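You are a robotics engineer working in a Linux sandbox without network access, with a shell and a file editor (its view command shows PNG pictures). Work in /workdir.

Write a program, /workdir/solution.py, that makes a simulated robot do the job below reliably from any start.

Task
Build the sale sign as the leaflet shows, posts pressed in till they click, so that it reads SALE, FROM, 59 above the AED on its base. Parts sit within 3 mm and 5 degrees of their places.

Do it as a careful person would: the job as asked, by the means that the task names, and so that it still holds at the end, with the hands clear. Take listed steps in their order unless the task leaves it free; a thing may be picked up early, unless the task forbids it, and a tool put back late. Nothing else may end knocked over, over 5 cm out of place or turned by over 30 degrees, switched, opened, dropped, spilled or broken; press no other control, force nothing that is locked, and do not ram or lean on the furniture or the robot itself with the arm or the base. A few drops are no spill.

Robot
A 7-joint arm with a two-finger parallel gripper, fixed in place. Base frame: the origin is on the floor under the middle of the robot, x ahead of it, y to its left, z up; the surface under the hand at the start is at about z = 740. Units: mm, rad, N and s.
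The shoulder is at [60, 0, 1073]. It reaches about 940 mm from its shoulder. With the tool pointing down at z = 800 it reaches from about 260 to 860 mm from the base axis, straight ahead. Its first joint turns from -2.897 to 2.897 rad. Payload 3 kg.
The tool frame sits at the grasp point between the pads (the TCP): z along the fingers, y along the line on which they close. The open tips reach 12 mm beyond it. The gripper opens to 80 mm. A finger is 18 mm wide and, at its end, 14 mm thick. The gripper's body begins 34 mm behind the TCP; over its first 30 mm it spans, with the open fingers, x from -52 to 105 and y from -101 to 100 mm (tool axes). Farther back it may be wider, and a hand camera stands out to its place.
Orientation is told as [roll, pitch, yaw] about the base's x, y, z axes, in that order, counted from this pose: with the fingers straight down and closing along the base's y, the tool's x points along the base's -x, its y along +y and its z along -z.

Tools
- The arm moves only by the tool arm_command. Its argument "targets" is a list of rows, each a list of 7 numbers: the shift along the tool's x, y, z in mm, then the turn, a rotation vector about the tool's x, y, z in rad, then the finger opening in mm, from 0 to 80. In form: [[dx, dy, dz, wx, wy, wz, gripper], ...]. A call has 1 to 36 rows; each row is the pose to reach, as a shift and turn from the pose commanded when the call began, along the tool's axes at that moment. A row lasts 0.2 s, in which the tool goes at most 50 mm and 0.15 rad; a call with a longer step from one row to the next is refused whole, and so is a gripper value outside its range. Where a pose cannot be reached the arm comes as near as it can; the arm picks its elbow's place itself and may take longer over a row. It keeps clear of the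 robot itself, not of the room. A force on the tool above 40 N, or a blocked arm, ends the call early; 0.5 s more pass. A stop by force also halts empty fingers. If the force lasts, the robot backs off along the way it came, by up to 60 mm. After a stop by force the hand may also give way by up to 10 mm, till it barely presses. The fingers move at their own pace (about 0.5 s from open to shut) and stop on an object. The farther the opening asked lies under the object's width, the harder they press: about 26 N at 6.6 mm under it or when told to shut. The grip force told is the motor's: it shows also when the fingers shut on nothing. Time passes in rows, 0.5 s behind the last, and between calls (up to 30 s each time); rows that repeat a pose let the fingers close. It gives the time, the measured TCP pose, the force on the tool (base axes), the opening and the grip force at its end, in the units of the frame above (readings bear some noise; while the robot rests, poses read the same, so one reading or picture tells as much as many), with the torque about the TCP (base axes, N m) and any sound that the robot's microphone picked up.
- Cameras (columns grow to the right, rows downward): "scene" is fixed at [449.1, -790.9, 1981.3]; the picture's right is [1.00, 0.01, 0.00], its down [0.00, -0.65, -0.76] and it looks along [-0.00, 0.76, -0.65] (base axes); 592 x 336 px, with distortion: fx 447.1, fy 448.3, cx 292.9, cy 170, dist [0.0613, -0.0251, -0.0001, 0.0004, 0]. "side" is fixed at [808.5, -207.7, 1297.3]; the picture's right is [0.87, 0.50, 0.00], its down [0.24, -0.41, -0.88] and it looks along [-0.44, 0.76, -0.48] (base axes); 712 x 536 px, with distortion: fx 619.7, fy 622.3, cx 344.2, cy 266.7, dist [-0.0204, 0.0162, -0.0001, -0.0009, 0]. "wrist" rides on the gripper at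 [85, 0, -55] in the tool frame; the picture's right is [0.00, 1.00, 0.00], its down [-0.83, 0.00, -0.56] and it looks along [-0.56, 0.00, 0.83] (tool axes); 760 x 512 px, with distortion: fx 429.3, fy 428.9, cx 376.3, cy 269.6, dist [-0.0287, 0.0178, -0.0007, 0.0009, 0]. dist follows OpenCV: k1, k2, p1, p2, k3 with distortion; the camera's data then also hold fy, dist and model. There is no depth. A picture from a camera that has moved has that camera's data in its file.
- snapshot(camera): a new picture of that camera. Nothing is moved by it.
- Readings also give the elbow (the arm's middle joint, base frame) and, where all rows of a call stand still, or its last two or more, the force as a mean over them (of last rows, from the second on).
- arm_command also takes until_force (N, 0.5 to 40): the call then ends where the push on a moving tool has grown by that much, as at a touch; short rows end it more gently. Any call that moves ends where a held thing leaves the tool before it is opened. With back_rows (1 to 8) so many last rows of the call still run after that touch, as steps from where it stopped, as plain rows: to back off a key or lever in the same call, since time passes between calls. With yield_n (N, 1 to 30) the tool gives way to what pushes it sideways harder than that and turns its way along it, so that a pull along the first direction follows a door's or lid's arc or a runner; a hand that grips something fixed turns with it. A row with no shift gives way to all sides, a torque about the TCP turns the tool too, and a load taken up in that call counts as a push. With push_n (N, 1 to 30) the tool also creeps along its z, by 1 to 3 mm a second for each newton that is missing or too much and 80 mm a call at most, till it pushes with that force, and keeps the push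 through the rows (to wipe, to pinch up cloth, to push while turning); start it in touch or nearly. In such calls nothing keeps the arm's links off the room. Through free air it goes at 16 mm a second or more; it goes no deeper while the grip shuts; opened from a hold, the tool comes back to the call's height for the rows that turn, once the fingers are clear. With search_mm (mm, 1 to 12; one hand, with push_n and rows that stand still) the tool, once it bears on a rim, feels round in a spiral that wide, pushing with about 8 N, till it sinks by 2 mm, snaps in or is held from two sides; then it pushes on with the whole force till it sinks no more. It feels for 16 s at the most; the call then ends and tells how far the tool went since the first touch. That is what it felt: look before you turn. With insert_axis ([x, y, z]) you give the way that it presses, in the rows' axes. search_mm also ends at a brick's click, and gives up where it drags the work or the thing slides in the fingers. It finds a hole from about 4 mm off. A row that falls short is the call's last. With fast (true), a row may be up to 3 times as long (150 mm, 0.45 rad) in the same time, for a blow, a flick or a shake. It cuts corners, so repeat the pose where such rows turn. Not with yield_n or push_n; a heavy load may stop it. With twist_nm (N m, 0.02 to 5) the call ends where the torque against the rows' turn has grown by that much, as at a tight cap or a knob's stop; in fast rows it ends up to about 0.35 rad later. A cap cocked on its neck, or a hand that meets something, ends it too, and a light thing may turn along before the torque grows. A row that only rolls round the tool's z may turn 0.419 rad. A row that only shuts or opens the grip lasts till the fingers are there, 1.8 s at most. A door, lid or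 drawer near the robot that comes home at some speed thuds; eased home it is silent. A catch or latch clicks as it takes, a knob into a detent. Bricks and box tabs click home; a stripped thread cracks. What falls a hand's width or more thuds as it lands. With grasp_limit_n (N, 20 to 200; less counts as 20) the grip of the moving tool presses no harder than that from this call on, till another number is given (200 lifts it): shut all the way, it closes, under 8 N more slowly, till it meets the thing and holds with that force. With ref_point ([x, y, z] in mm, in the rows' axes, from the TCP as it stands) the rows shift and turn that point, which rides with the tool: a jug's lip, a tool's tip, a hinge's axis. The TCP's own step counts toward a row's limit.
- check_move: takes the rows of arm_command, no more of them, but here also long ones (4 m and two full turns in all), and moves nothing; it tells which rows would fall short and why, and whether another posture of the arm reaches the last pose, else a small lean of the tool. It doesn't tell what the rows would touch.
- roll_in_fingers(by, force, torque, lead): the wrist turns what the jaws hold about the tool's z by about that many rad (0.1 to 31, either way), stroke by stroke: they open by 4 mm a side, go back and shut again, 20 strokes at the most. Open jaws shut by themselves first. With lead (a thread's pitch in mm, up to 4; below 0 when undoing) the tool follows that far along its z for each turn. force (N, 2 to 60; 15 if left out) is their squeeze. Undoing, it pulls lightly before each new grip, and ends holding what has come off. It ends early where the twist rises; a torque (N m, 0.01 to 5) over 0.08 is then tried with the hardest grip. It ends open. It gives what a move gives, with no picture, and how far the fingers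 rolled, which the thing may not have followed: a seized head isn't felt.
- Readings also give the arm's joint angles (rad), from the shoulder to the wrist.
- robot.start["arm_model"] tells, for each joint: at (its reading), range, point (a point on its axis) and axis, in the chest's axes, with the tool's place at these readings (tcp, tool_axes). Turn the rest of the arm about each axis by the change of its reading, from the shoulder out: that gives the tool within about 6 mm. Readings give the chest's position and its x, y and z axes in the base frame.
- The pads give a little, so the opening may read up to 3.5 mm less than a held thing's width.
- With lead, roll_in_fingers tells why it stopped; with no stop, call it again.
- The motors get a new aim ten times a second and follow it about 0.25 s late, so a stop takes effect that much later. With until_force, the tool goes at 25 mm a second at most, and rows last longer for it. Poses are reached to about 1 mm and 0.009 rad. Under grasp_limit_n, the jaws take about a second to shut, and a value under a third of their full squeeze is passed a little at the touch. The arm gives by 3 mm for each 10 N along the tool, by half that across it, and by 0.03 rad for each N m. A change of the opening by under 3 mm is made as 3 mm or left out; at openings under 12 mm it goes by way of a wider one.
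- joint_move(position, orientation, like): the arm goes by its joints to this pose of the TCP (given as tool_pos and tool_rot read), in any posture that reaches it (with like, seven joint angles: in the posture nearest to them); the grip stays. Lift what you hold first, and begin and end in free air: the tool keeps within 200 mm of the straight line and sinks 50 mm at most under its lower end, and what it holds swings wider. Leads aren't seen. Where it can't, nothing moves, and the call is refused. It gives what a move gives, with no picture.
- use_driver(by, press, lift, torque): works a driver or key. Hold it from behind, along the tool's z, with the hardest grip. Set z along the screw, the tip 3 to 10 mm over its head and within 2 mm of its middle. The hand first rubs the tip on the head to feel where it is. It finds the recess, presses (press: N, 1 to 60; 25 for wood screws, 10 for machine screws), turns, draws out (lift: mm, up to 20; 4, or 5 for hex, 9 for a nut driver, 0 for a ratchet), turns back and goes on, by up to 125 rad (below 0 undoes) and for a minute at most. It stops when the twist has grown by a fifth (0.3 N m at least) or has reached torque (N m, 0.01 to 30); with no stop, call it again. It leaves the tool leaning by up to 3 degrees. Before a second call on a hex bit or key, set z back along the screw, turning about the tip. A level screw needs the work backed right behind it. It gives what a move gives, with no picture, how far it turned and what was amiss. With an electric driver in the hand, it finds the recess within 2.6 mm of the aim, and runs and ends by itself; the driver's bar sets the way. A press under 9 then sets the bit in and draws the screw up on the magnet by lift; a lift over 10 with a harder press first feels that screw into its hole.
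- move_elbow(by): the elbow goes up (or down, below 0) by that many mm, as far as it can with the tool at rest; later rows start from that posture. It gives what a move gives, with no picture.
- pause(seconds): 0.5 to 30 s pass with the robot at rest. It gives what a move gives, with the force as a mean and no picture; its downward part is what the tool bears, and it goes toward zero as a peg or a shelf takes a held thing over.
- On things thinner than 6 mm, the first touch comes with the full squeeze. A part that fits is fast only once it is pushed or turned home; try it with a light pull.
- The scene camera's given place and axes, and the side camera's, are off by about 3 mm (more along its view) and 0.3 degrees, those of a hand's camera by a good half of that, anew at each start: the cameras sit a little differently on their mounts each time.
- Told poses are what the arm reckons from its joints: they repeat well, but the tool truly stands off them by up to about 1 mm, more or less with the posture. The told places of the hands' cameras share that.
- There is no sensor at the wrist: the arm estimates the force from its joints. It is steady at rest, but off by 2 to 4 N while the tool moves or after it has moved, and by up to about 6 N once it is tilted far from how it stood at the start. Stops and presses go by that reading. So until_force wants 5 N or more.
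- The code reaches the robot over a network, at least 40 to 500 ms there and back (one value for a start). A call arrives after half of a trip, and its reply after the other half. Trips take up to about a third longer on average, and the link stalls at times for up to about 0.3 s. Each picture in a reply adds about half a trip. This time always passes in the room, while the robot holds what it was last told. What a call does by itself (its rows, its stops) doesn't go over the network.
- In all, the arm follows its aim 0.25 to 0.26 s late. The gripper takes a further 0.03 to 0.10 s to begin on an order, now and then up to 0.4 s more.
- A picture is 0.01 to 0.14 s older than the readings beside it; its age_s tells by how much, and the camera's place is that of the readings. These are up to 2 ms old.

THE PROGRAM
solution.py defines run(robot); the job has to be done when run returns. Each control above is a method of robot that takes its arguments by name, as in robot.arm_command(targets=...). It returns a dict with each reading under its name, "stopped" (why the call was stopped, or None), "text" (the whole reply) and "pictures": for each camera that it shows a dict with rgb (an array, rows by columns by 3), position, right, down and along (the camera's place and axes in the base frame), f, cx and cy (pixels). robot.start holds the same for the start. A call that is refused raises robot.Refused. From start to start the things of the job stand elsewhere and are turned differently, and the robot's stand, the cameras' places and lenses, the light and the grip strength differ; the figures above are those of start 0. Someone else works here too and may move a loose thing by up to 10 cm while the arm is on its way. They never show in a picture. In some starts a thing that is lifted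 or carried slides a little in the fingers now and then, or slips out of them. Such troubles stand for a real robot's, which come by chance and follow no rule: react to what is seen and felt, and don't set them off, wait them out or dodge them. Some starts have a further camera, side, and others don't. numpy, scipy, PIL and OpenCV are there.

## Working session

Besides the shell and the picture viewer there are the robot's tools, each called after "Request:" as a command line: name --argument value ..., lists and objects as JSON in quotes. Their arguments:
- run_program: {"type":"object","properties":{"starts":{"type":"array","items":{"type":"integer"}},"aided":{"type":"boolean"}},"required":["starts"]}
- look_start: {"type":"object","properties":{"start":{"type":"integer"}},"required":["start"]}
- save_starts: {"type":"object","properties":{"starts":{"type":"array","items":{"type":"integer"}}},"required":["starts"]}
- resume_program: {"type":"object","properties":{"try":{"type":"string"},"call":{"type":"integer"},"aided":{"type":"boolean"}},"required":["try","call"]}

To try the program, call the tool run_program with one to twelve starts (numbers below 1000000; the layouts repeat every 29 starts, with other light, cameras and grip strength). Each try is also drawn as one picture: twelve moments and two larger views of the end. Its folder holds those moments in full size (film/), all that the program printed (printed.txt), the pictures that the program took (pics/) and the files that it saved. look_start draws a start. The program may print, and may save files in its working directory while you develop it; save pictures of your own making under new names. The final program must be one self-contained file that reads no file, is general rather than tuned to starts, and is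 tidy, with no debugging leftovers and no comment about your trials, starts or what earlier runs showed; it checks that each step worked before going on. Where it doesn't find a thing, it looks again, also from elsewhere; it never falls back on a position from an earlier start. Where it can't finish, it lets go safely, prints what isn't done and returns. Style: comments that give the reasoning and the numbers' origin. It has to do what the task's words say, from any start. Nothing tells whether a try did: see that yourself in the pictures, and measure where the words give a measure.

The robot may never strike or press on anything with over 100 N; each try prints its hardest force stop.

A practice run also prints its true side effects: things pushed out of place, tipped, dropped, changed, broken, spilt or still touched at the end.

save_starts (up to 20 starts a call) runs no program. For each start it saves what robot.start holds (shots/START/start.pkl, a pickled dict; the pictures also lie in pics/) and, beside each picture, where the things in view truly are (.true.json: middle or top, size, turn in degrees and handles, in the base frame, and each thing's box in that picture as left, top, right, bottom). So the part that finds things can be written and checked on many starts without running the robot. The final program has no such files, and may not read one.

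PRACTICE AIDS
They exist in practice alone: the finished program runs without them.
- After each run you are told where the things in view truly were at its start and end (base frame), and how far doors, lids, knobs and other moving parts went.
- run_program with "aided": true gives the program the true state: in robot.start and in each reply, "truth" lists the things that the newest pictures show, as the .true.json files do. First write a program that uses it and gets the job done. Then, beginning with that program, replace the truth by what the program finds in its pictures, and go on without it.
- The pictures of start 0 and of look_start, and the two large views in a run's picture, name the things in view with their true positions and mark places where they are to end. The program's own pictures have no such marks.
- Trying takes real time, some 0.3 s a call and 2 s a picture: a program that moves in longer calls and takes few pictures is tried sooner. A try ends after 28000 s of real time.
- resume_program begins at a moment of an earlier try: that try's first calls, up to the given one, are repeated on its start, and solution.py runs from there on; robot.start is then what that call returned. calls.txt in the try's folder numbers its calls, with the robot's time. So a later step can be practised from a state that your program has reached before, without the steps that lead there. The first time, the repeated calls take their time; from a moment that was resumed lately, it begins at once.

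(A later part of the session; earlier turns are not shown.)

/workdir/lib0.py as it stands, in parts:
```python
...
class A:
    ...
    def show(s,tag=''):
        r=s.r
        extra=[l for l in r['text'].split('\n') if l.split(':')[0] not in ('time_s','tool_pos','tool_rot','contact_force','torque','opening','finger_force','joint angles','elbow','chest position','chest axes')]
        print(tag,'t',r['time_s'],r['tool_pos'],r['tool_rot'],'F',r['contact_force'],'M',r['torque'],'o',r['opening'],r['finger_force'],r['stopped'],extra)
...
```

View /workdir/v/m1.png

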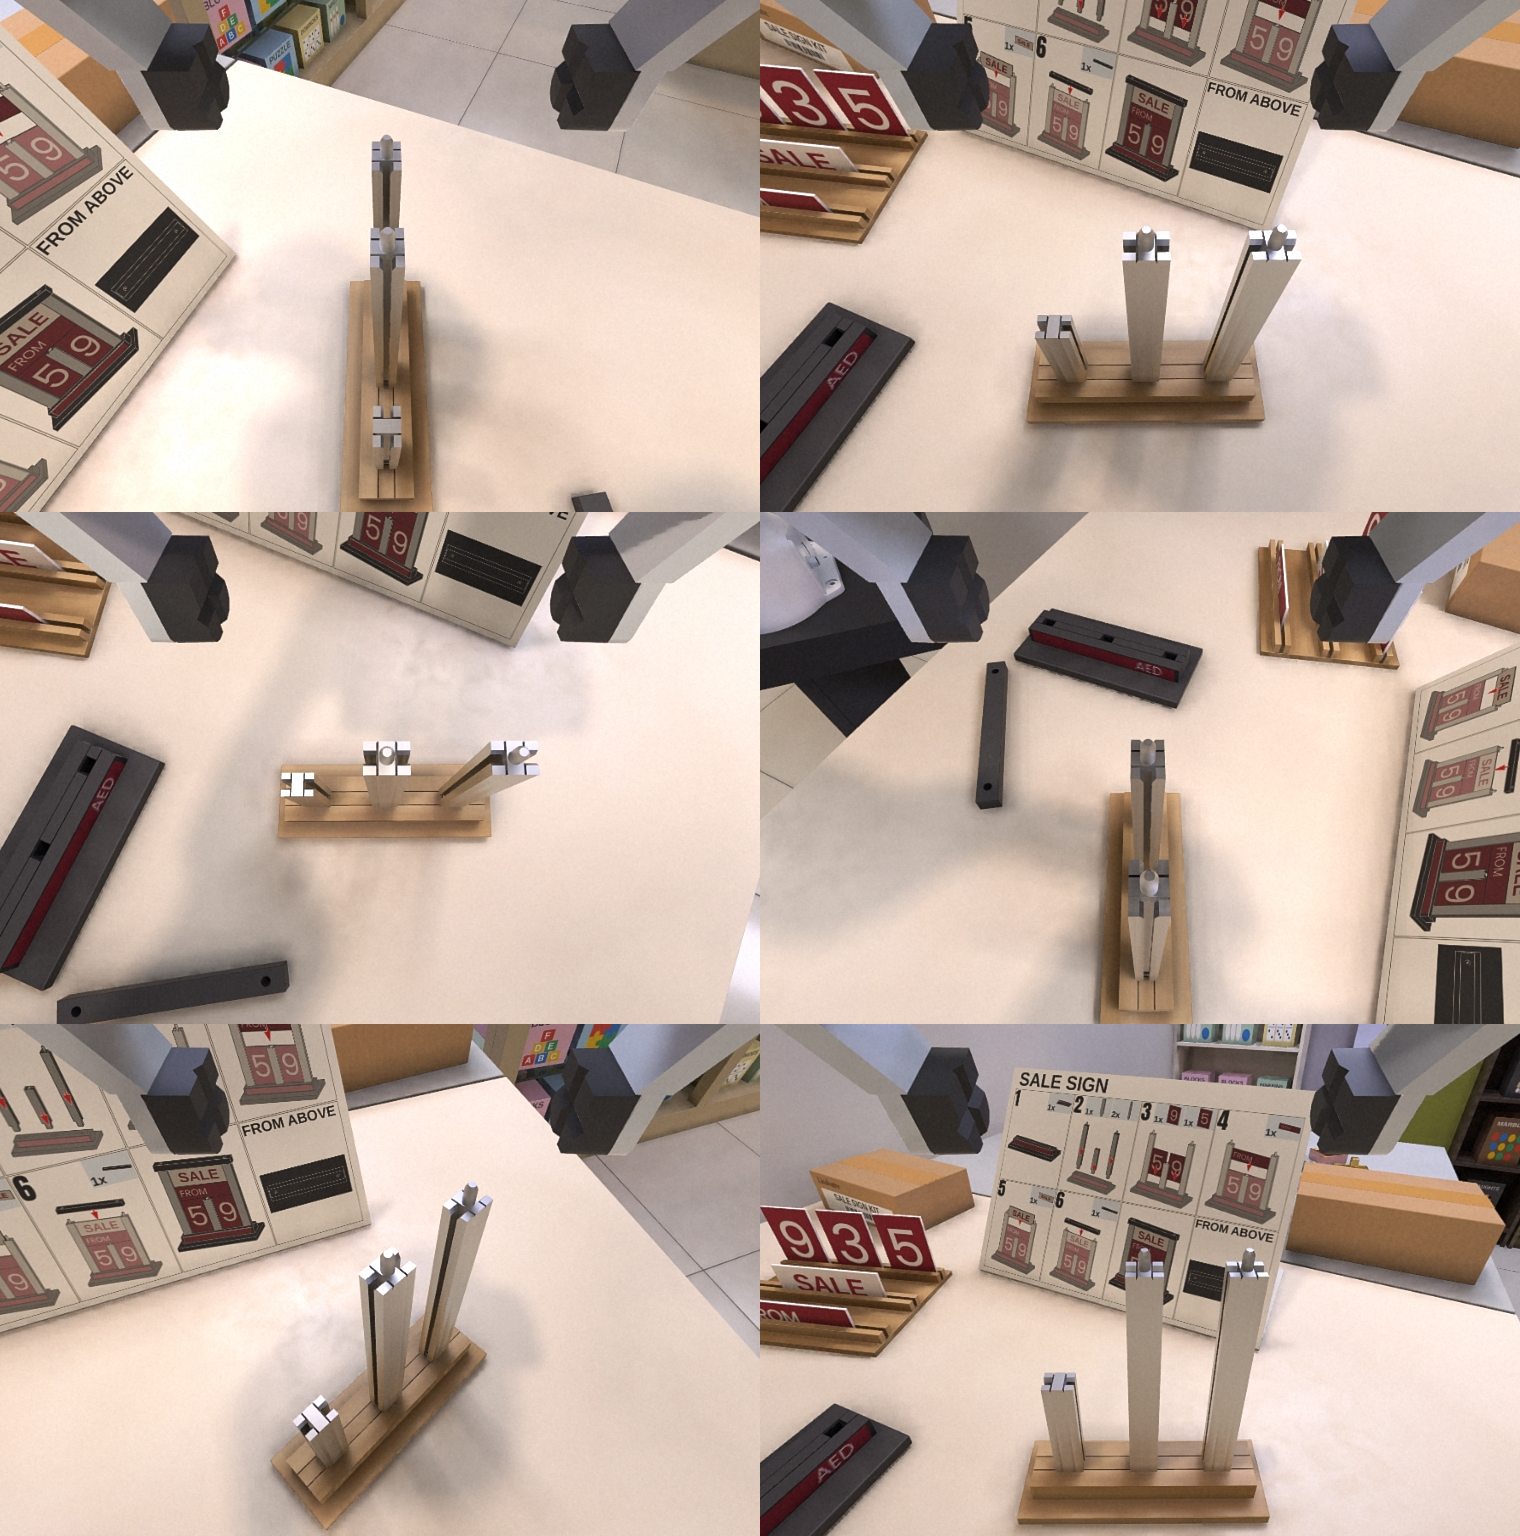

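View /workdir/v/m2.png

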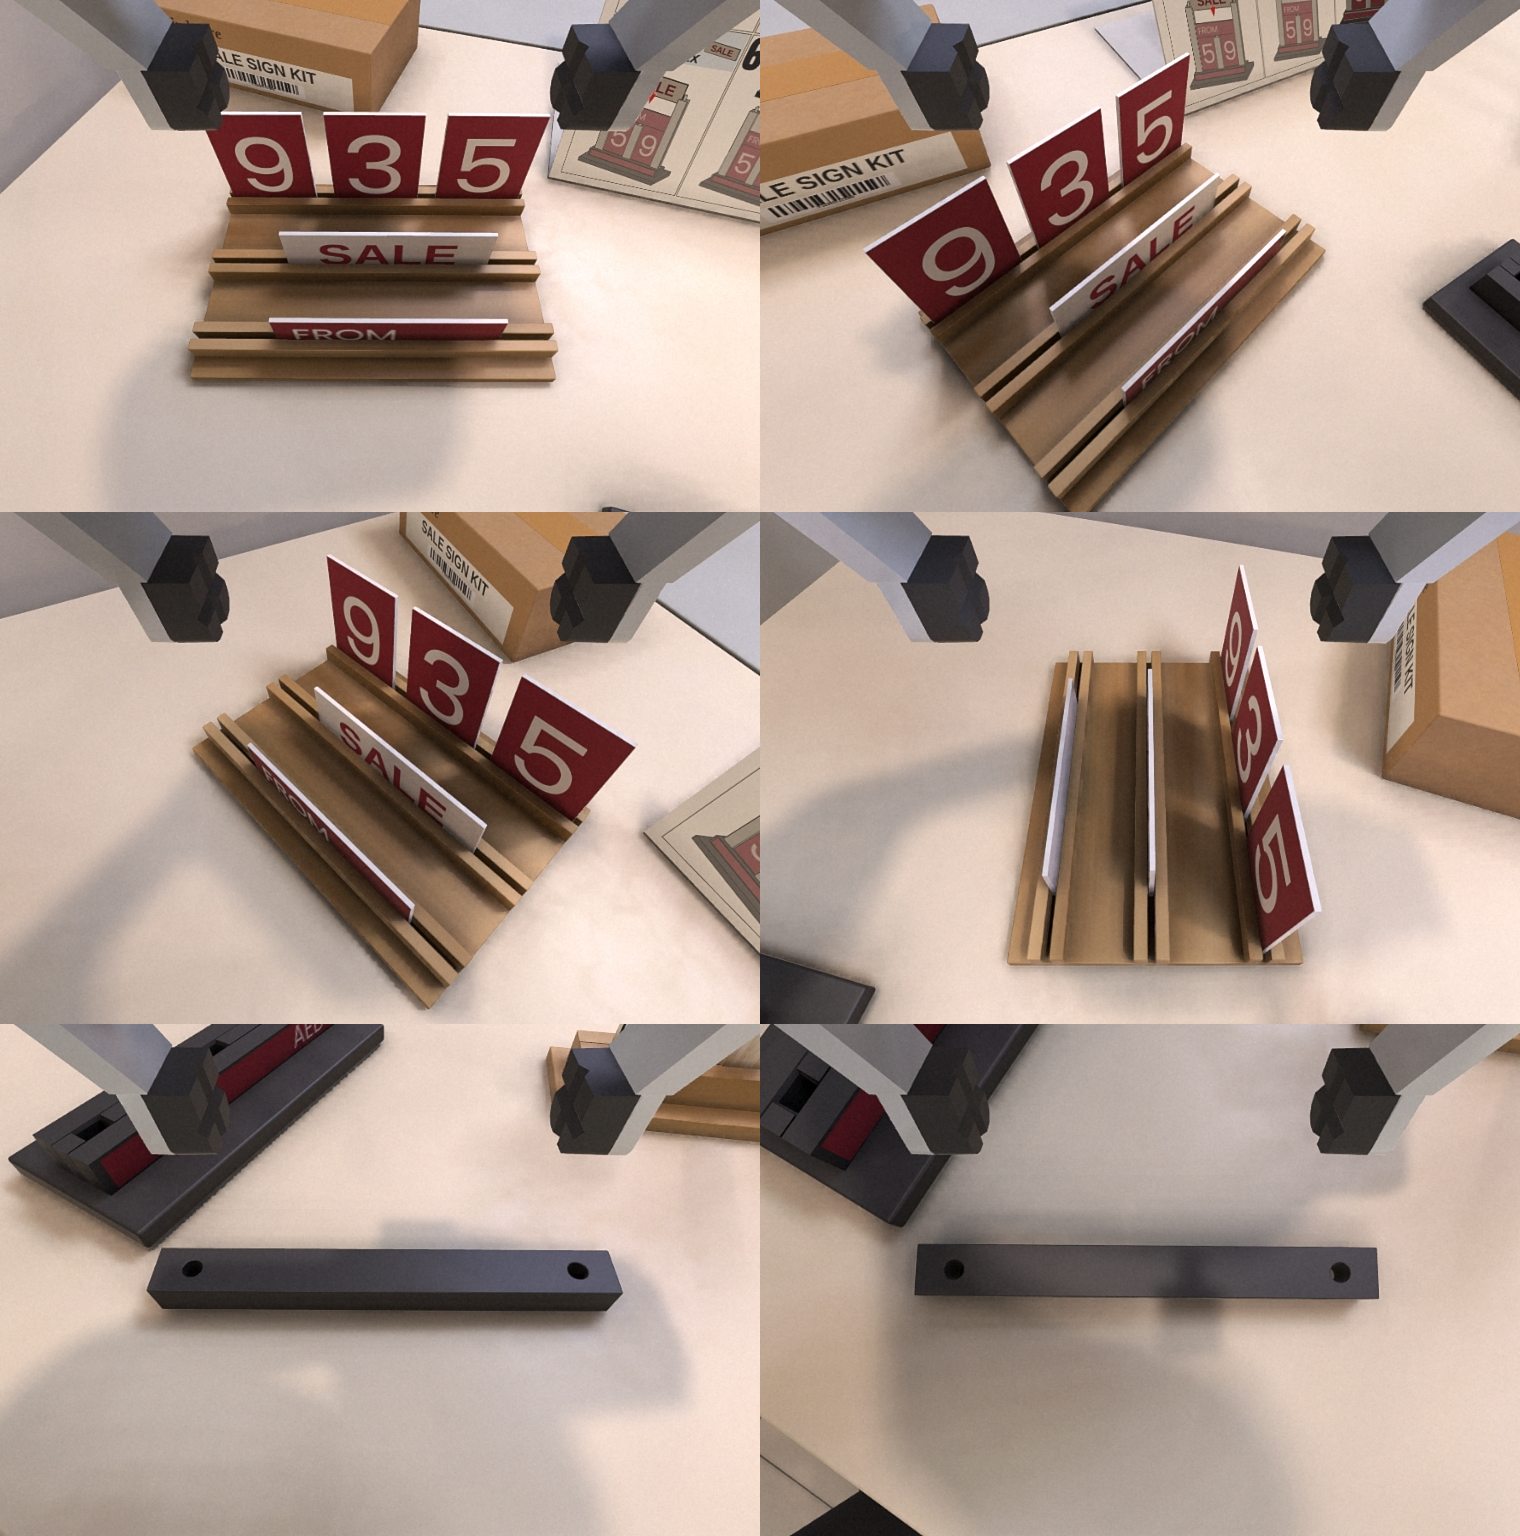

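```bash
cd /workdir; mkdir -p dev; cat > dev/ef.py <<'EOF'
import numpy as np, cv2
from scipy.spatial.transform import Rotation as Rot
np.set_printoptions(precision=2,suppress=True,linewidth=200)
def pose(p=(0,0,0),R=None):
    T=np.eye(4); T[:3,3]=p
    if R is not None: T[:3,:3]=R
    return T
def twist(v): return pose(v[:3],Rot.from_rotvec(v[3:]).as_matrix())
def flat(x,y,z,yaw): return twist(np.array([x,y,z,0,0,yaw]))
def app(T,P): return P@T[:3,:3].T+T[:3,3]
inv=np.linalg.inv
class View:
    def __init__(s,pic,tool=None,opening=80):
        s.rgb=pic['rgb']; s.img=cv2.GaussianBlur(pic['rgb'].astype(np.float32),(0,0),0.7)
        U,_,Vt=np.linalg.svd(np.array([pic['right'],pic['down'],pic['along']]).T)
        s.told=pose(pic['position'],U@Vt); s.T=s.told.copy(); s.pic=pic; s.tool=tool; s.opening=opening
    def pix(s,C):
        p=s.pic; k1,k2,p1,p2,k3=p['dist']
        z=np.maximum(C[...,2],1); x=np.clip(C[...,0]/z,-1.5,1.5); y=np.clip(C[...,1]/z,-1.5,1.5); r=x*x+y*y; g=1+r*(k1+r*(k2+r*k3))
        return np.stack([p['cx']+p['f']*(x*g+2*p1*x*y+p2*(r+2*x*x)),p['cy']+p['fy']*(y*g+p1*(r+2*y*y)+2*p2*x*y)],-1)
    def project(s,P): return s.pix(app(inv(s.T),P))
    def sample(s,uv,img=None):
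        uv=uv.astype(np.float32); sh=uv.shape[:-1]; m=uv.reshape(-1,sh[-1],2)
        return cv2.remap(s.img if img is None else img,m,None,cv2.INTER_CUBIC,borderMode=cv2.BORDER_REPLICATE).reshape(*sh,-1)
def box_edges(b,step):
    out=[]
    for a in range(3):
        i,j=(a+1)%3,(a+2)%3
        L=b[2*a+1]-b[2*a]; n=max(1,int(L/step))
        if L<2.5: continue
        for si in (0,1):
            for sj in (0,1):
                P=np.zeros((n,3)); P[:,a]=b[2*a]+L*(np.arange(n)+.5)/n; P[:,i]=b[2*i+si]; P[:,j]=b[2*j+sj]
                out.append((P,np.eye(3)[a],np.eye(3)[i]*(2*si-1),np.eye(3)[j]*(2*sj-1)))
    return out
def hidden(P,eye,boxes,grow=0):
    b=np.array(boxes,float); lo=b[:,0::2]-grow; hi=b[:,1::2]+grow
    d=eye-P; d=np.where(abs(d)<1e-9,1e-9,d)
    t0=(lo[None]-P[:,None])/d[:,None]; t1=(hi[None]-P[:,None])/d[:,None]
    a=np.minimum(t0,t1).max(-1); c=np.maximum(t0,t1).min(-1)
    return ((a<c)&(c>0.002)&(a<1)).any(1)
def finger_boxes(o):
    h=o/2; B=[]
    for s in(-1,1):
        for y0,y1,z0,z1,x in[(0,15,-9,13,10),(6,27,-40,-9,12)]:
            B.append([-x,x,*sorted([s*(h+y0),s*(h+y1)]),z0,z1])
    return B
class Body:
    def __init__(s,boxes,T,step=4):
        s.boxes=np.array(boxes,float); s.T=T
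        E=[(P,np.tile(d,(len(P),1)),np.tile(a,(len(P),1)),np.tile(b,(len(P),1)),np.full(len(P),k*12+i)) for k,bx in enumerate(boxes) for i,(P,d,a,b) in enumerate(box_edges(bx,step))]
        P,D,N1,N2,I=[np.concatenate(x) for x in zip(*E)]
        def inside(Q): return ((Q[:,None]>s.boxes[None,:,0::2])&(Q[:,None]<s.boxes[None,:,1::2])).all(-1).any(1)
        a=inside(P+.1*(N1-N2)); b=inside(P+.1*(N2-N1)); c=inside(P+.1*(N1+N2))
        keep=~(a|b|c)|((a!=b)&c)
        s.P,s.D,s.N1,s.N2,s.I=P[keep],D[keep],N1[keep],N2[keep],I[keep]
def visible(v,b,scene):
    W=app(b.T,b.P); eye=v.T[:3,3]; uv=v.project(W); h,w=v.rgb.shape[:2]
    ok=(uv[:,0]>6)&(uv[:,0]<w-7)&(uv[:,1]>6)&(uv[:,1]<h-7)
    for o in scene:
        Ti=inv(o.T); ok&=~hidden(app(Ti,W),app(Ti,eye),o.boxes,-0.05)
    if v.tool is not None:
        Ti=inv(v.tool); ok&=~hidden(app(Ti,W),app(Ti,eye),finger_boxes(v.opening),1.5)
    return np.nonzero(ok)[0]
def measure(v,b,idx,rng):
    W=app(b.T,b.P[idx]); uv=v.project(W); t=v.project(W+b.D[idx]@b.T[:3,:3].T)-uv
    t/=np.linalg.norm(t,axis=1,keepdims=True)+1e-9; n=np.stack([-t[:,1],t[:,0]],1)
    s=np.arange(-rng-1,rng+1.01,.5)
    prof=sum(v.sample(uv[:,None]+n[:,None]*s[None,:,None]+k*t[:,None]) for k in(-2,-1,0,1,2))/5
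    g=np.linalg.norm(prof[:,2:]-prof[:,:-2],axis=-1); s=s[1:-1]
    pk=(g[:,1:-1]>=g[:,:-2])&(g[:,1:-1]>g[:,2:])
    sc=pk*np.sqrt(g[:,1:-1])*np.exp(-.5*(s[1:-1]/(rng*.7))**2)
    k=sc.argmax(1)+1; r=np.arange(len(k)); a,m,c=g[r,k-1],g[r,k],g[r,k+1]
    off=s[k]+.25*(a-c)/np.minimum(a-2*m+c,-1e-6)
    w=np.clip((m-2.5)/12,0,1)*(sc.max(1)>0)
    return uv+n*np.clip(off,-rng,rng)[:,None],n,w
def fit(views,bodies,sig,scene=None,msig=None,mount=None,ranges=(10,6,4,2.5,2,2),vsig=None):
    scene=scene or bodies; T0=[b.T.copy() for b in bodies]; mount=np.eye(4) if mount is None else mount
    nb=len(bodies); nv=len(views)
    S=np.concatenate([np.array(s,float) for s in sig]+[np.zeros(6) if msig is None else msig]+[np.zeros(6) if vsig is None else vsig]*nv); free=np.nonzero(S)[0]; x=np.zeros(len(S))
    def setx(x):
        for i,b in enumerate(bodies): b.T=T0[i]@twist(x[6*i:6*i+6])
        for j,v in enumerate(views): v.T=v.told@mount@twist(x[6*nb:6*nb+6])@twist(x[6*(nb+1+j):6*(nb+2+j)])
    for rng in ranges:
        setx(x); M=[]
        for v in views:
            for b in bodies:
                idx=visible(v,b,scene)
                if len(idx): M.append((v,b,idx,*measure(v,b,idx,rng)))
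        def res(x):
            setx(x); return np.concatenate([((v.project(app(b.T,b.P[i]))-q)*n).sum(1) for v,b,i,q,n,w in M])
        w0=np.concatenate([m[5] for m in M]); r=res(x)
        J=np.stack([(res(x+np.eye(len(x))[k]*S[k]*1e-3)-r)*1e3 for k in free],1); d=np.zeros(len(free))
        for it in range(8):
            e=r+J@d; w=w0/(1+(e/(rng*.2))**2)
            d=np.linalg.solve(J.T@(J*w[:,None])+np.eye(len(free)),-J.T@(w*r)-x[free]/S[free])
        x[free]+=d*S[free]
    r=res(x)
    return x,M,r,w0,mount@twist(x[6*nb:6*nb+6])
def draw(v,M,scale=2):
    im=cv2.resize(v.rgb[:,:,::-1],None,fx=scale,fy=scale,interpolation=cv2.INTER_CUBIC)
    for vv,b,i,q,n,w in M:
        if vv is v:
            uv=v.project(app(b.T,b.P[i])); e=((uv-q)*n).sum(1)
            for p,ww,ee in zip(uv,w,e):
                cv2.circle(im,tuple(((p+.5)*scale-.5).round().astype(int).tolist()),1,(255,0,0) if ww<.2 else (0,255,0) if abs(ee)<.6 else (0,0,255),-1)
    return im
def ortho(v,T,x0,x1,y0,y1,s):
    X,Y=np.meshgrid(np.arange(x0*s,x1*s+1)/s,np.arange(y1*s,y0*s-1,-1)/s)
    im=v.sample(v.project(app(T,np.stack([X,Y,0*X],-1))),v.rgb)[:,:,::-1].copy()
    return im
def edge_report(M,b):
    for I in np.unique(b.I):
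        A=[];y=[];W=[]
        for v,bb,i,q,n,w in M:
            if bb is not b: continue
            k=b.I[i]==I
            if not k.any(): continue
            P=b.P[i][k]; uv=v.project(app(b.T,P))
            J=np.stack([((v.project(app(b.T,P+N[i][k]))-uv)*n[k]).sum(1) for N in(b.N1,b.N2)],1)
            A.append(J); y.append(((q[k]-uv)*n[k]).sum(1)); W.append(w[k])
        if not A: continue
        A=np.vstack(A); y=np.concatenate(y); W=np.concatenate(W)
        if W.sum()<3: continue
        w=W
        for _ in range(6):
            d=np.linalg.solve(A.T@(A*w[:,None])+.3*np.eye(2),A.T@(w*y)); w=W/(1+((y-A@d)/.5)**2)
        k=b.I==I
        print(I,b.P[k].mean(0),b.N1[k][0],b.N2[k][0],d,'n',int(W.sum()),int(w.sum()))
EOF
cat > dev/g1.py <<'EOF'
import pickle,sys; sys.path.insert(0,'dev')
from ef import *
L=pickle.load(open('runs/005_start0/log.pkl','rb'))
V=[View(l['pic'],pose(l['pos'],l['R']),l['opening']) for l in L]
def socketed(hx,hy,z0,z1,xs,sx,sy):
    e=[-hx]+[x+s*sx for x in xs for s in(-1,1)]+[hx]
    return [[-hx,hx,-hy,-sy,z0,z1],[-hx,hx,sy,hy,z0,z1]]+[[e[i],e[i+1],-sy,sy,z0,z1] for i in range(0,len(e),2)]
base=Body([[-110,110,-50,50,0,12]]+socketed(100,20,12,34,[-82,0,82],8,6),flat(337,422,740,np.radians(48)))
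bar=Body([[-98,98,-11,11,0,16]],flat(407,265,740,np.radians(-11)))
x,M,r,w,mount=fit(V[5:16],[base,bar],[[5,5,2,0,0,.05]]*2,msig=[2,2,2,.004,.004,.004])
print(x[:12],x[12:15],x[15:18]*1000,np.median(abs(r[w>.5])))
x,M,r,w,mount=fit(V[5:16],[base,bar],[[5,5,2,0,0,.05]]*2,msig=[2,2,2,.004,.004,.004],mount=mount,vsig=[.3,.3,.3,.001,.001,.001],ranges=(3,2,2))
print(np.median(abs(r[w>.5]))); print(x[18:].reshape(-1,6)*[1,1,1,1e3,1e3,1e3])
edge_report(M,base); edge_report(M,bar)
cv2.imwrite('v/z.png',np.vstack([np.hstack([draw(V[i],M)[100:850,300:1250] for i in k]) for k in[(5,6),(8,10)]]))
pickle.dump(mount,open('dev/mount0.pkl','wb'))
EOF
python3 dev/g1.py
```

```text
[-0.68 -0.37 -0.28  0.    0.    0.   -0.51 -0.32 -0.63  0.    0.   -0.01] [ 2.08  1.43 -0.4 ] [ 0.5  -2.13  0.72] 0.31854188737359923
0.2588472222234631
[[ 0.03  0.03 -0.02 -0.1   0.37  0.03]
 [-0.05  0.16  0.38  0.44  0.14 -0.07]
 [-0.    0.05 -0.22  0.08  0.02  0.19]
 [-0.04 -0.09  0.11 -0.36  0.07 -0.13]
 [ 0.   -0.01 -0.13  0.1  -0.23 -0.2 ]
 [-0.07  0.13 -0.09 -0.29 -0.26 -0.16]
 [-0.1   0.15  0.16 -0.37 -0.14  0.01]
 [ 0.13  0.    0.1  -0.3   0.16 -0.14]
 [-0.14 -0.3  -0.07  0.74 -0.2   0.37]
 [-0.04 -0.08  0.02  0.5   0.06  0.07]
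 [ 0.28 -0.04 -0.23 -0.31  0.08  0.05]]
0 [  0. -50.   0.] [-0. -1. -0.] [-0. -0. -1.] [-0.66  0.55] n 320 231
1 [  0. -50.  12.] [-0. -1. -0.] [0. 0. 1.] [0.06 0.27] n 482 337
2 [ 0. 50.  0.] [0. 1. 0.] [-0. -0. -1.] [-0.31 -0.09] n 28 19
3 [ 0. 50. 12.] [0. 1. 0.] [0. 0. 1.] [-0.03  0.13] n 371 349
4 [-110.    0.    0.] [-0. -0. -1.] [-1. -0. -0.] [-3.31  0.2 ] n 49 44
5 [110.   0.   0.] [-0. -0. -1.] [1. 0. 0.] [-0.05 -0.65] n 21 10
6 [-110.    0.   12.] [0. 0. 1.] [-1. -0. -0.] [0.12 0.04] n 172 150
7 [110.   0.  12.] [0. 0. 1.] [1. 0. 0.] [0.25 0.07] n 118 105
8 [-110.  -50.    6.] [-1. -0. -0.] [-0. -1. -0.] [-0.41 -0.63] n 19 15
9 [-110.   50.    6.] [-1. -0. -0.] [0. 1. 0.] [-0.26 -0.76] n 9 6
10 [110. -50.   6.] [1. 0. 0.] [-0. -1. -0.] [-0.45 -0.6 ] n 14 11
11 [110.  50.   6.] [1. 0. 0.] [0. 1. 0.] [-0.42 -0.63] n 6 5
12 [  0. -20.  12.] [-0. -1. -0.] [-0. -0. -1.] [-0.17 -1.31] n 141 118
13 [  0. -20.  34.] [-0. -1. -0.] [0. 0. 1.] [-0.03 -0.2 ] n 289 239
14 [ 0. -6. 12.] [0. 1. 0.] [-0. -0. -1.] [-0.5   0.08] n 7 2
15 [ 0. -6. 34.] [0. 1. 0.] [0. 0. 1.] [-0.23 -0.12] n 112 94
16 [-100.  -13.   12.] [-0. -0. -1.] [-1. -0. -0.] [-0.87  0.  ] n 4 3
18 [-100.  -13.   34.] [0. 0. 1.] [-1. -0. -0.] [-0.45  0.17] n 27 24
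19 [100. -13.  34.] [0. 0. 1.] [1. 0. 0.] [-0.4   0.15] n 16 15
20 [-100.  -20.   23.] [-1. -0. -0.] [-0. -1. -0.] [ 0.14 -0.09] n 19 16
22 [100. -20.  23.] [1. 0. 0.] [-0. -1. -0.] [ 0.09 -0.01] n 17 15
24 [ 0.  6. 12.] [-0. -1. -0.] [-0. -0. -1.] [ 0.62 -0.04] n 16 9
25 [ 0.  6. 34.] [-0. -1. -0.] [0. 0. 1.] [-0.24 -0.08] n 107 100
26 [ 0. 20. 12.] [0. 1. 0.] [-0. -0. -1.] [-0.71 -0.34] n 25 24
27 [ 0. 20. 34.] [0. 1. 0.] [0. 0. 1.] [ 0.05 -0.18] n 291 278
28 [-100.   13.   12.] [-0. -0. -1.] [-1. -0. -0.] [-0.44  0.  ] n 4 3
30 [-100.   13.   34.] [0. 0. 1.] [-1. -0. -0.] [-0.53  0.18] n 25 21
31 [100.  13.  34.] [0. 0. 1.] [1. 0. 0.] [-0.38  0.16] n 17 15
33 [-100.   20.   23.] [-1. -0. -0.] [0. 1. 0.] [ 0.18 -0.01] n 5 5
35 [100.  20.  23.] [1. 0. 0.] [0. 1. 0.] [-0.13  0.19] n 8 8
40 [-100.    0.   12.] [-0. -0. -1.] [-1. -0. -0.] [-0.39 -0.01] n 4 3
41 [-90.   0.  12.] [-0. -0. -1.] [1. 0. 0.] [-0.41  0.61] n 4 3
42 [-100.    0.   34.] [0. 0. 1.] [-1. -0. -0.] [-0.47  0.15] n 26 24
43 [-90.   0.  34.] [0. 0. 1.] [1. 0. 0.] [-0.17  0.17] n 24 20
46 [-90.  -6.  23.] [1. 0. 0.] [-0. -1. -0.] [-0.2   0.47] n 6 4
47 [-90.   6.  23.] [1. 0. 0.] [0. 1. 0.] [-0.1   0.47] n 17 8
53 [-8.  0. 12.] [-0. -0. -1.] [1. 0. 0.] [ 0.08 -0.61] n 4 3
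54 [-74.   0.  34.] [0. 0. 1.] [-1. -0. -0.] [-0.24 -0.54] n 27 22
55 [-8.  0. 34.] [0. 0. 1.] [1. 0. 0.] [-0.21 -0.1 ] n 20 18
56 [-74.  -6.  23.] [-1. -0. -0.] [-0. -1. -0.] [-0.06  0.49] n 5 3
57 [-74.   6.  23.] [-1. -0. -0.] [0. 1. 0.] [-0.4   0.59] n 6 4
58 [-8. -6. 23.] [1. 0. 0.] [-0. -1. -0.] [0.57 0.47] n 9 6
59 [-8.  6. 23.] [1. 0. 0.] [0. 1. 0.] [-0.55  0.38] n 16 10
64 [ 8.  0. 12.] [-0. -0. -1.] [-1. -0. -0.] [0.03 0.39] n 3 3
66 [ 8.  0. 34.] [0. 0. 1.] [-1. -0. -0.] [-0.2  -0.19] n 23 19
67 [74.  0. 34.] [0. 0. 1.] [1. 0. 0.] [-0.12 -0.5 ] n 21 17
68 [ 8. -6. 23.] [-1. -0. -0.] [-0. -1. -0.] [-0.43  0.5 ] n 10 6
69 [ 8.  6. 23.] [-1. -0. -0.] [0. 1. 0.] [0.06 0.55] n 13 7
70 [74. -6. 23.] [1. 0. 0.] [-0. -1. -0.] [0.04 0.53] n 5 3
71 [74.  6. 23.] [1. 0. 0.] [0. 1. 0.] [-0.26  0.5 ] n 6 3
76 [90.  0. 12.] [-0. -0. -1.] [-1. -0. -0.] [-0.21  0.32] n 4 2
78 [90.  0. 34.] [0. 0. 1.] [-1. -0. -0.] [-0.26  0.1 ] n 21 19
79 [100.   0.  34.] [0. 0. 1.] [1. 0. 0.] [-0.48  0.21] n 16 14
80 [90. -6. 23.] [-1. -0. -0.] [-0. -1. -0.] [-0.7  0.3] n 5 3
81 [90.  6. 23.] [-1. -0. -0.] [0. 1. 0.] [-0.42  0.01] n 14 7
0 [  0. -11.   0.] [-0. -1. -0.] [-0. -0. -1.] [-0.18  0.08] n 98 82
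1 [  0. -11.  16.] [-0. -1. -0.] [0. 0. 1.] [ 0.   -0.22] n 352 291
2 [ 0. 11.  0.] [0. 1. 0.] [-0. -0. -1.] [ 0.01 -0.48] n 231 223
3 [ 0. 11. 16.] [0. 1. 0.] [0. 0. 1.] [-0.   -0.13] n 406 351
4 [-98.   0.   0.] [-0. -0. -1.] [-1. -0. -0.] [-0.22  0.08] n 10 9
5 [98.  0.  0.] [-0. -0. -1.] [1. 0. 0.] [-0.   -0.01] n 5 4
6 [-98.   0.  16.] [0. 0. 1.] [-1. -0. -0.] [-0.11  0.15] n 48 40
7 [98.  0. 16.] [0. 0. 1.] [1. 0. 0.] [-0.24  0.18] n 25 21
8 [-98. -11.   8.] [-1. -0. -0.] [-0. -1. -0.] [ 0.   -0.17] n 16 14
9 [-98.  11.   8.] [-1. -0. -0.] [0. 1. 0.] [-0.09 -0.04] n 30 25
10 [ 98. -11.   8.] [1. 0. 0.] [-0. -1. -0.] [-0.06 -0.09] n 12 8
11 [98. 11.  8.] [1. 0. 0.] [0. 1. 0.] [ 0.   -0.35] n 8 7
```

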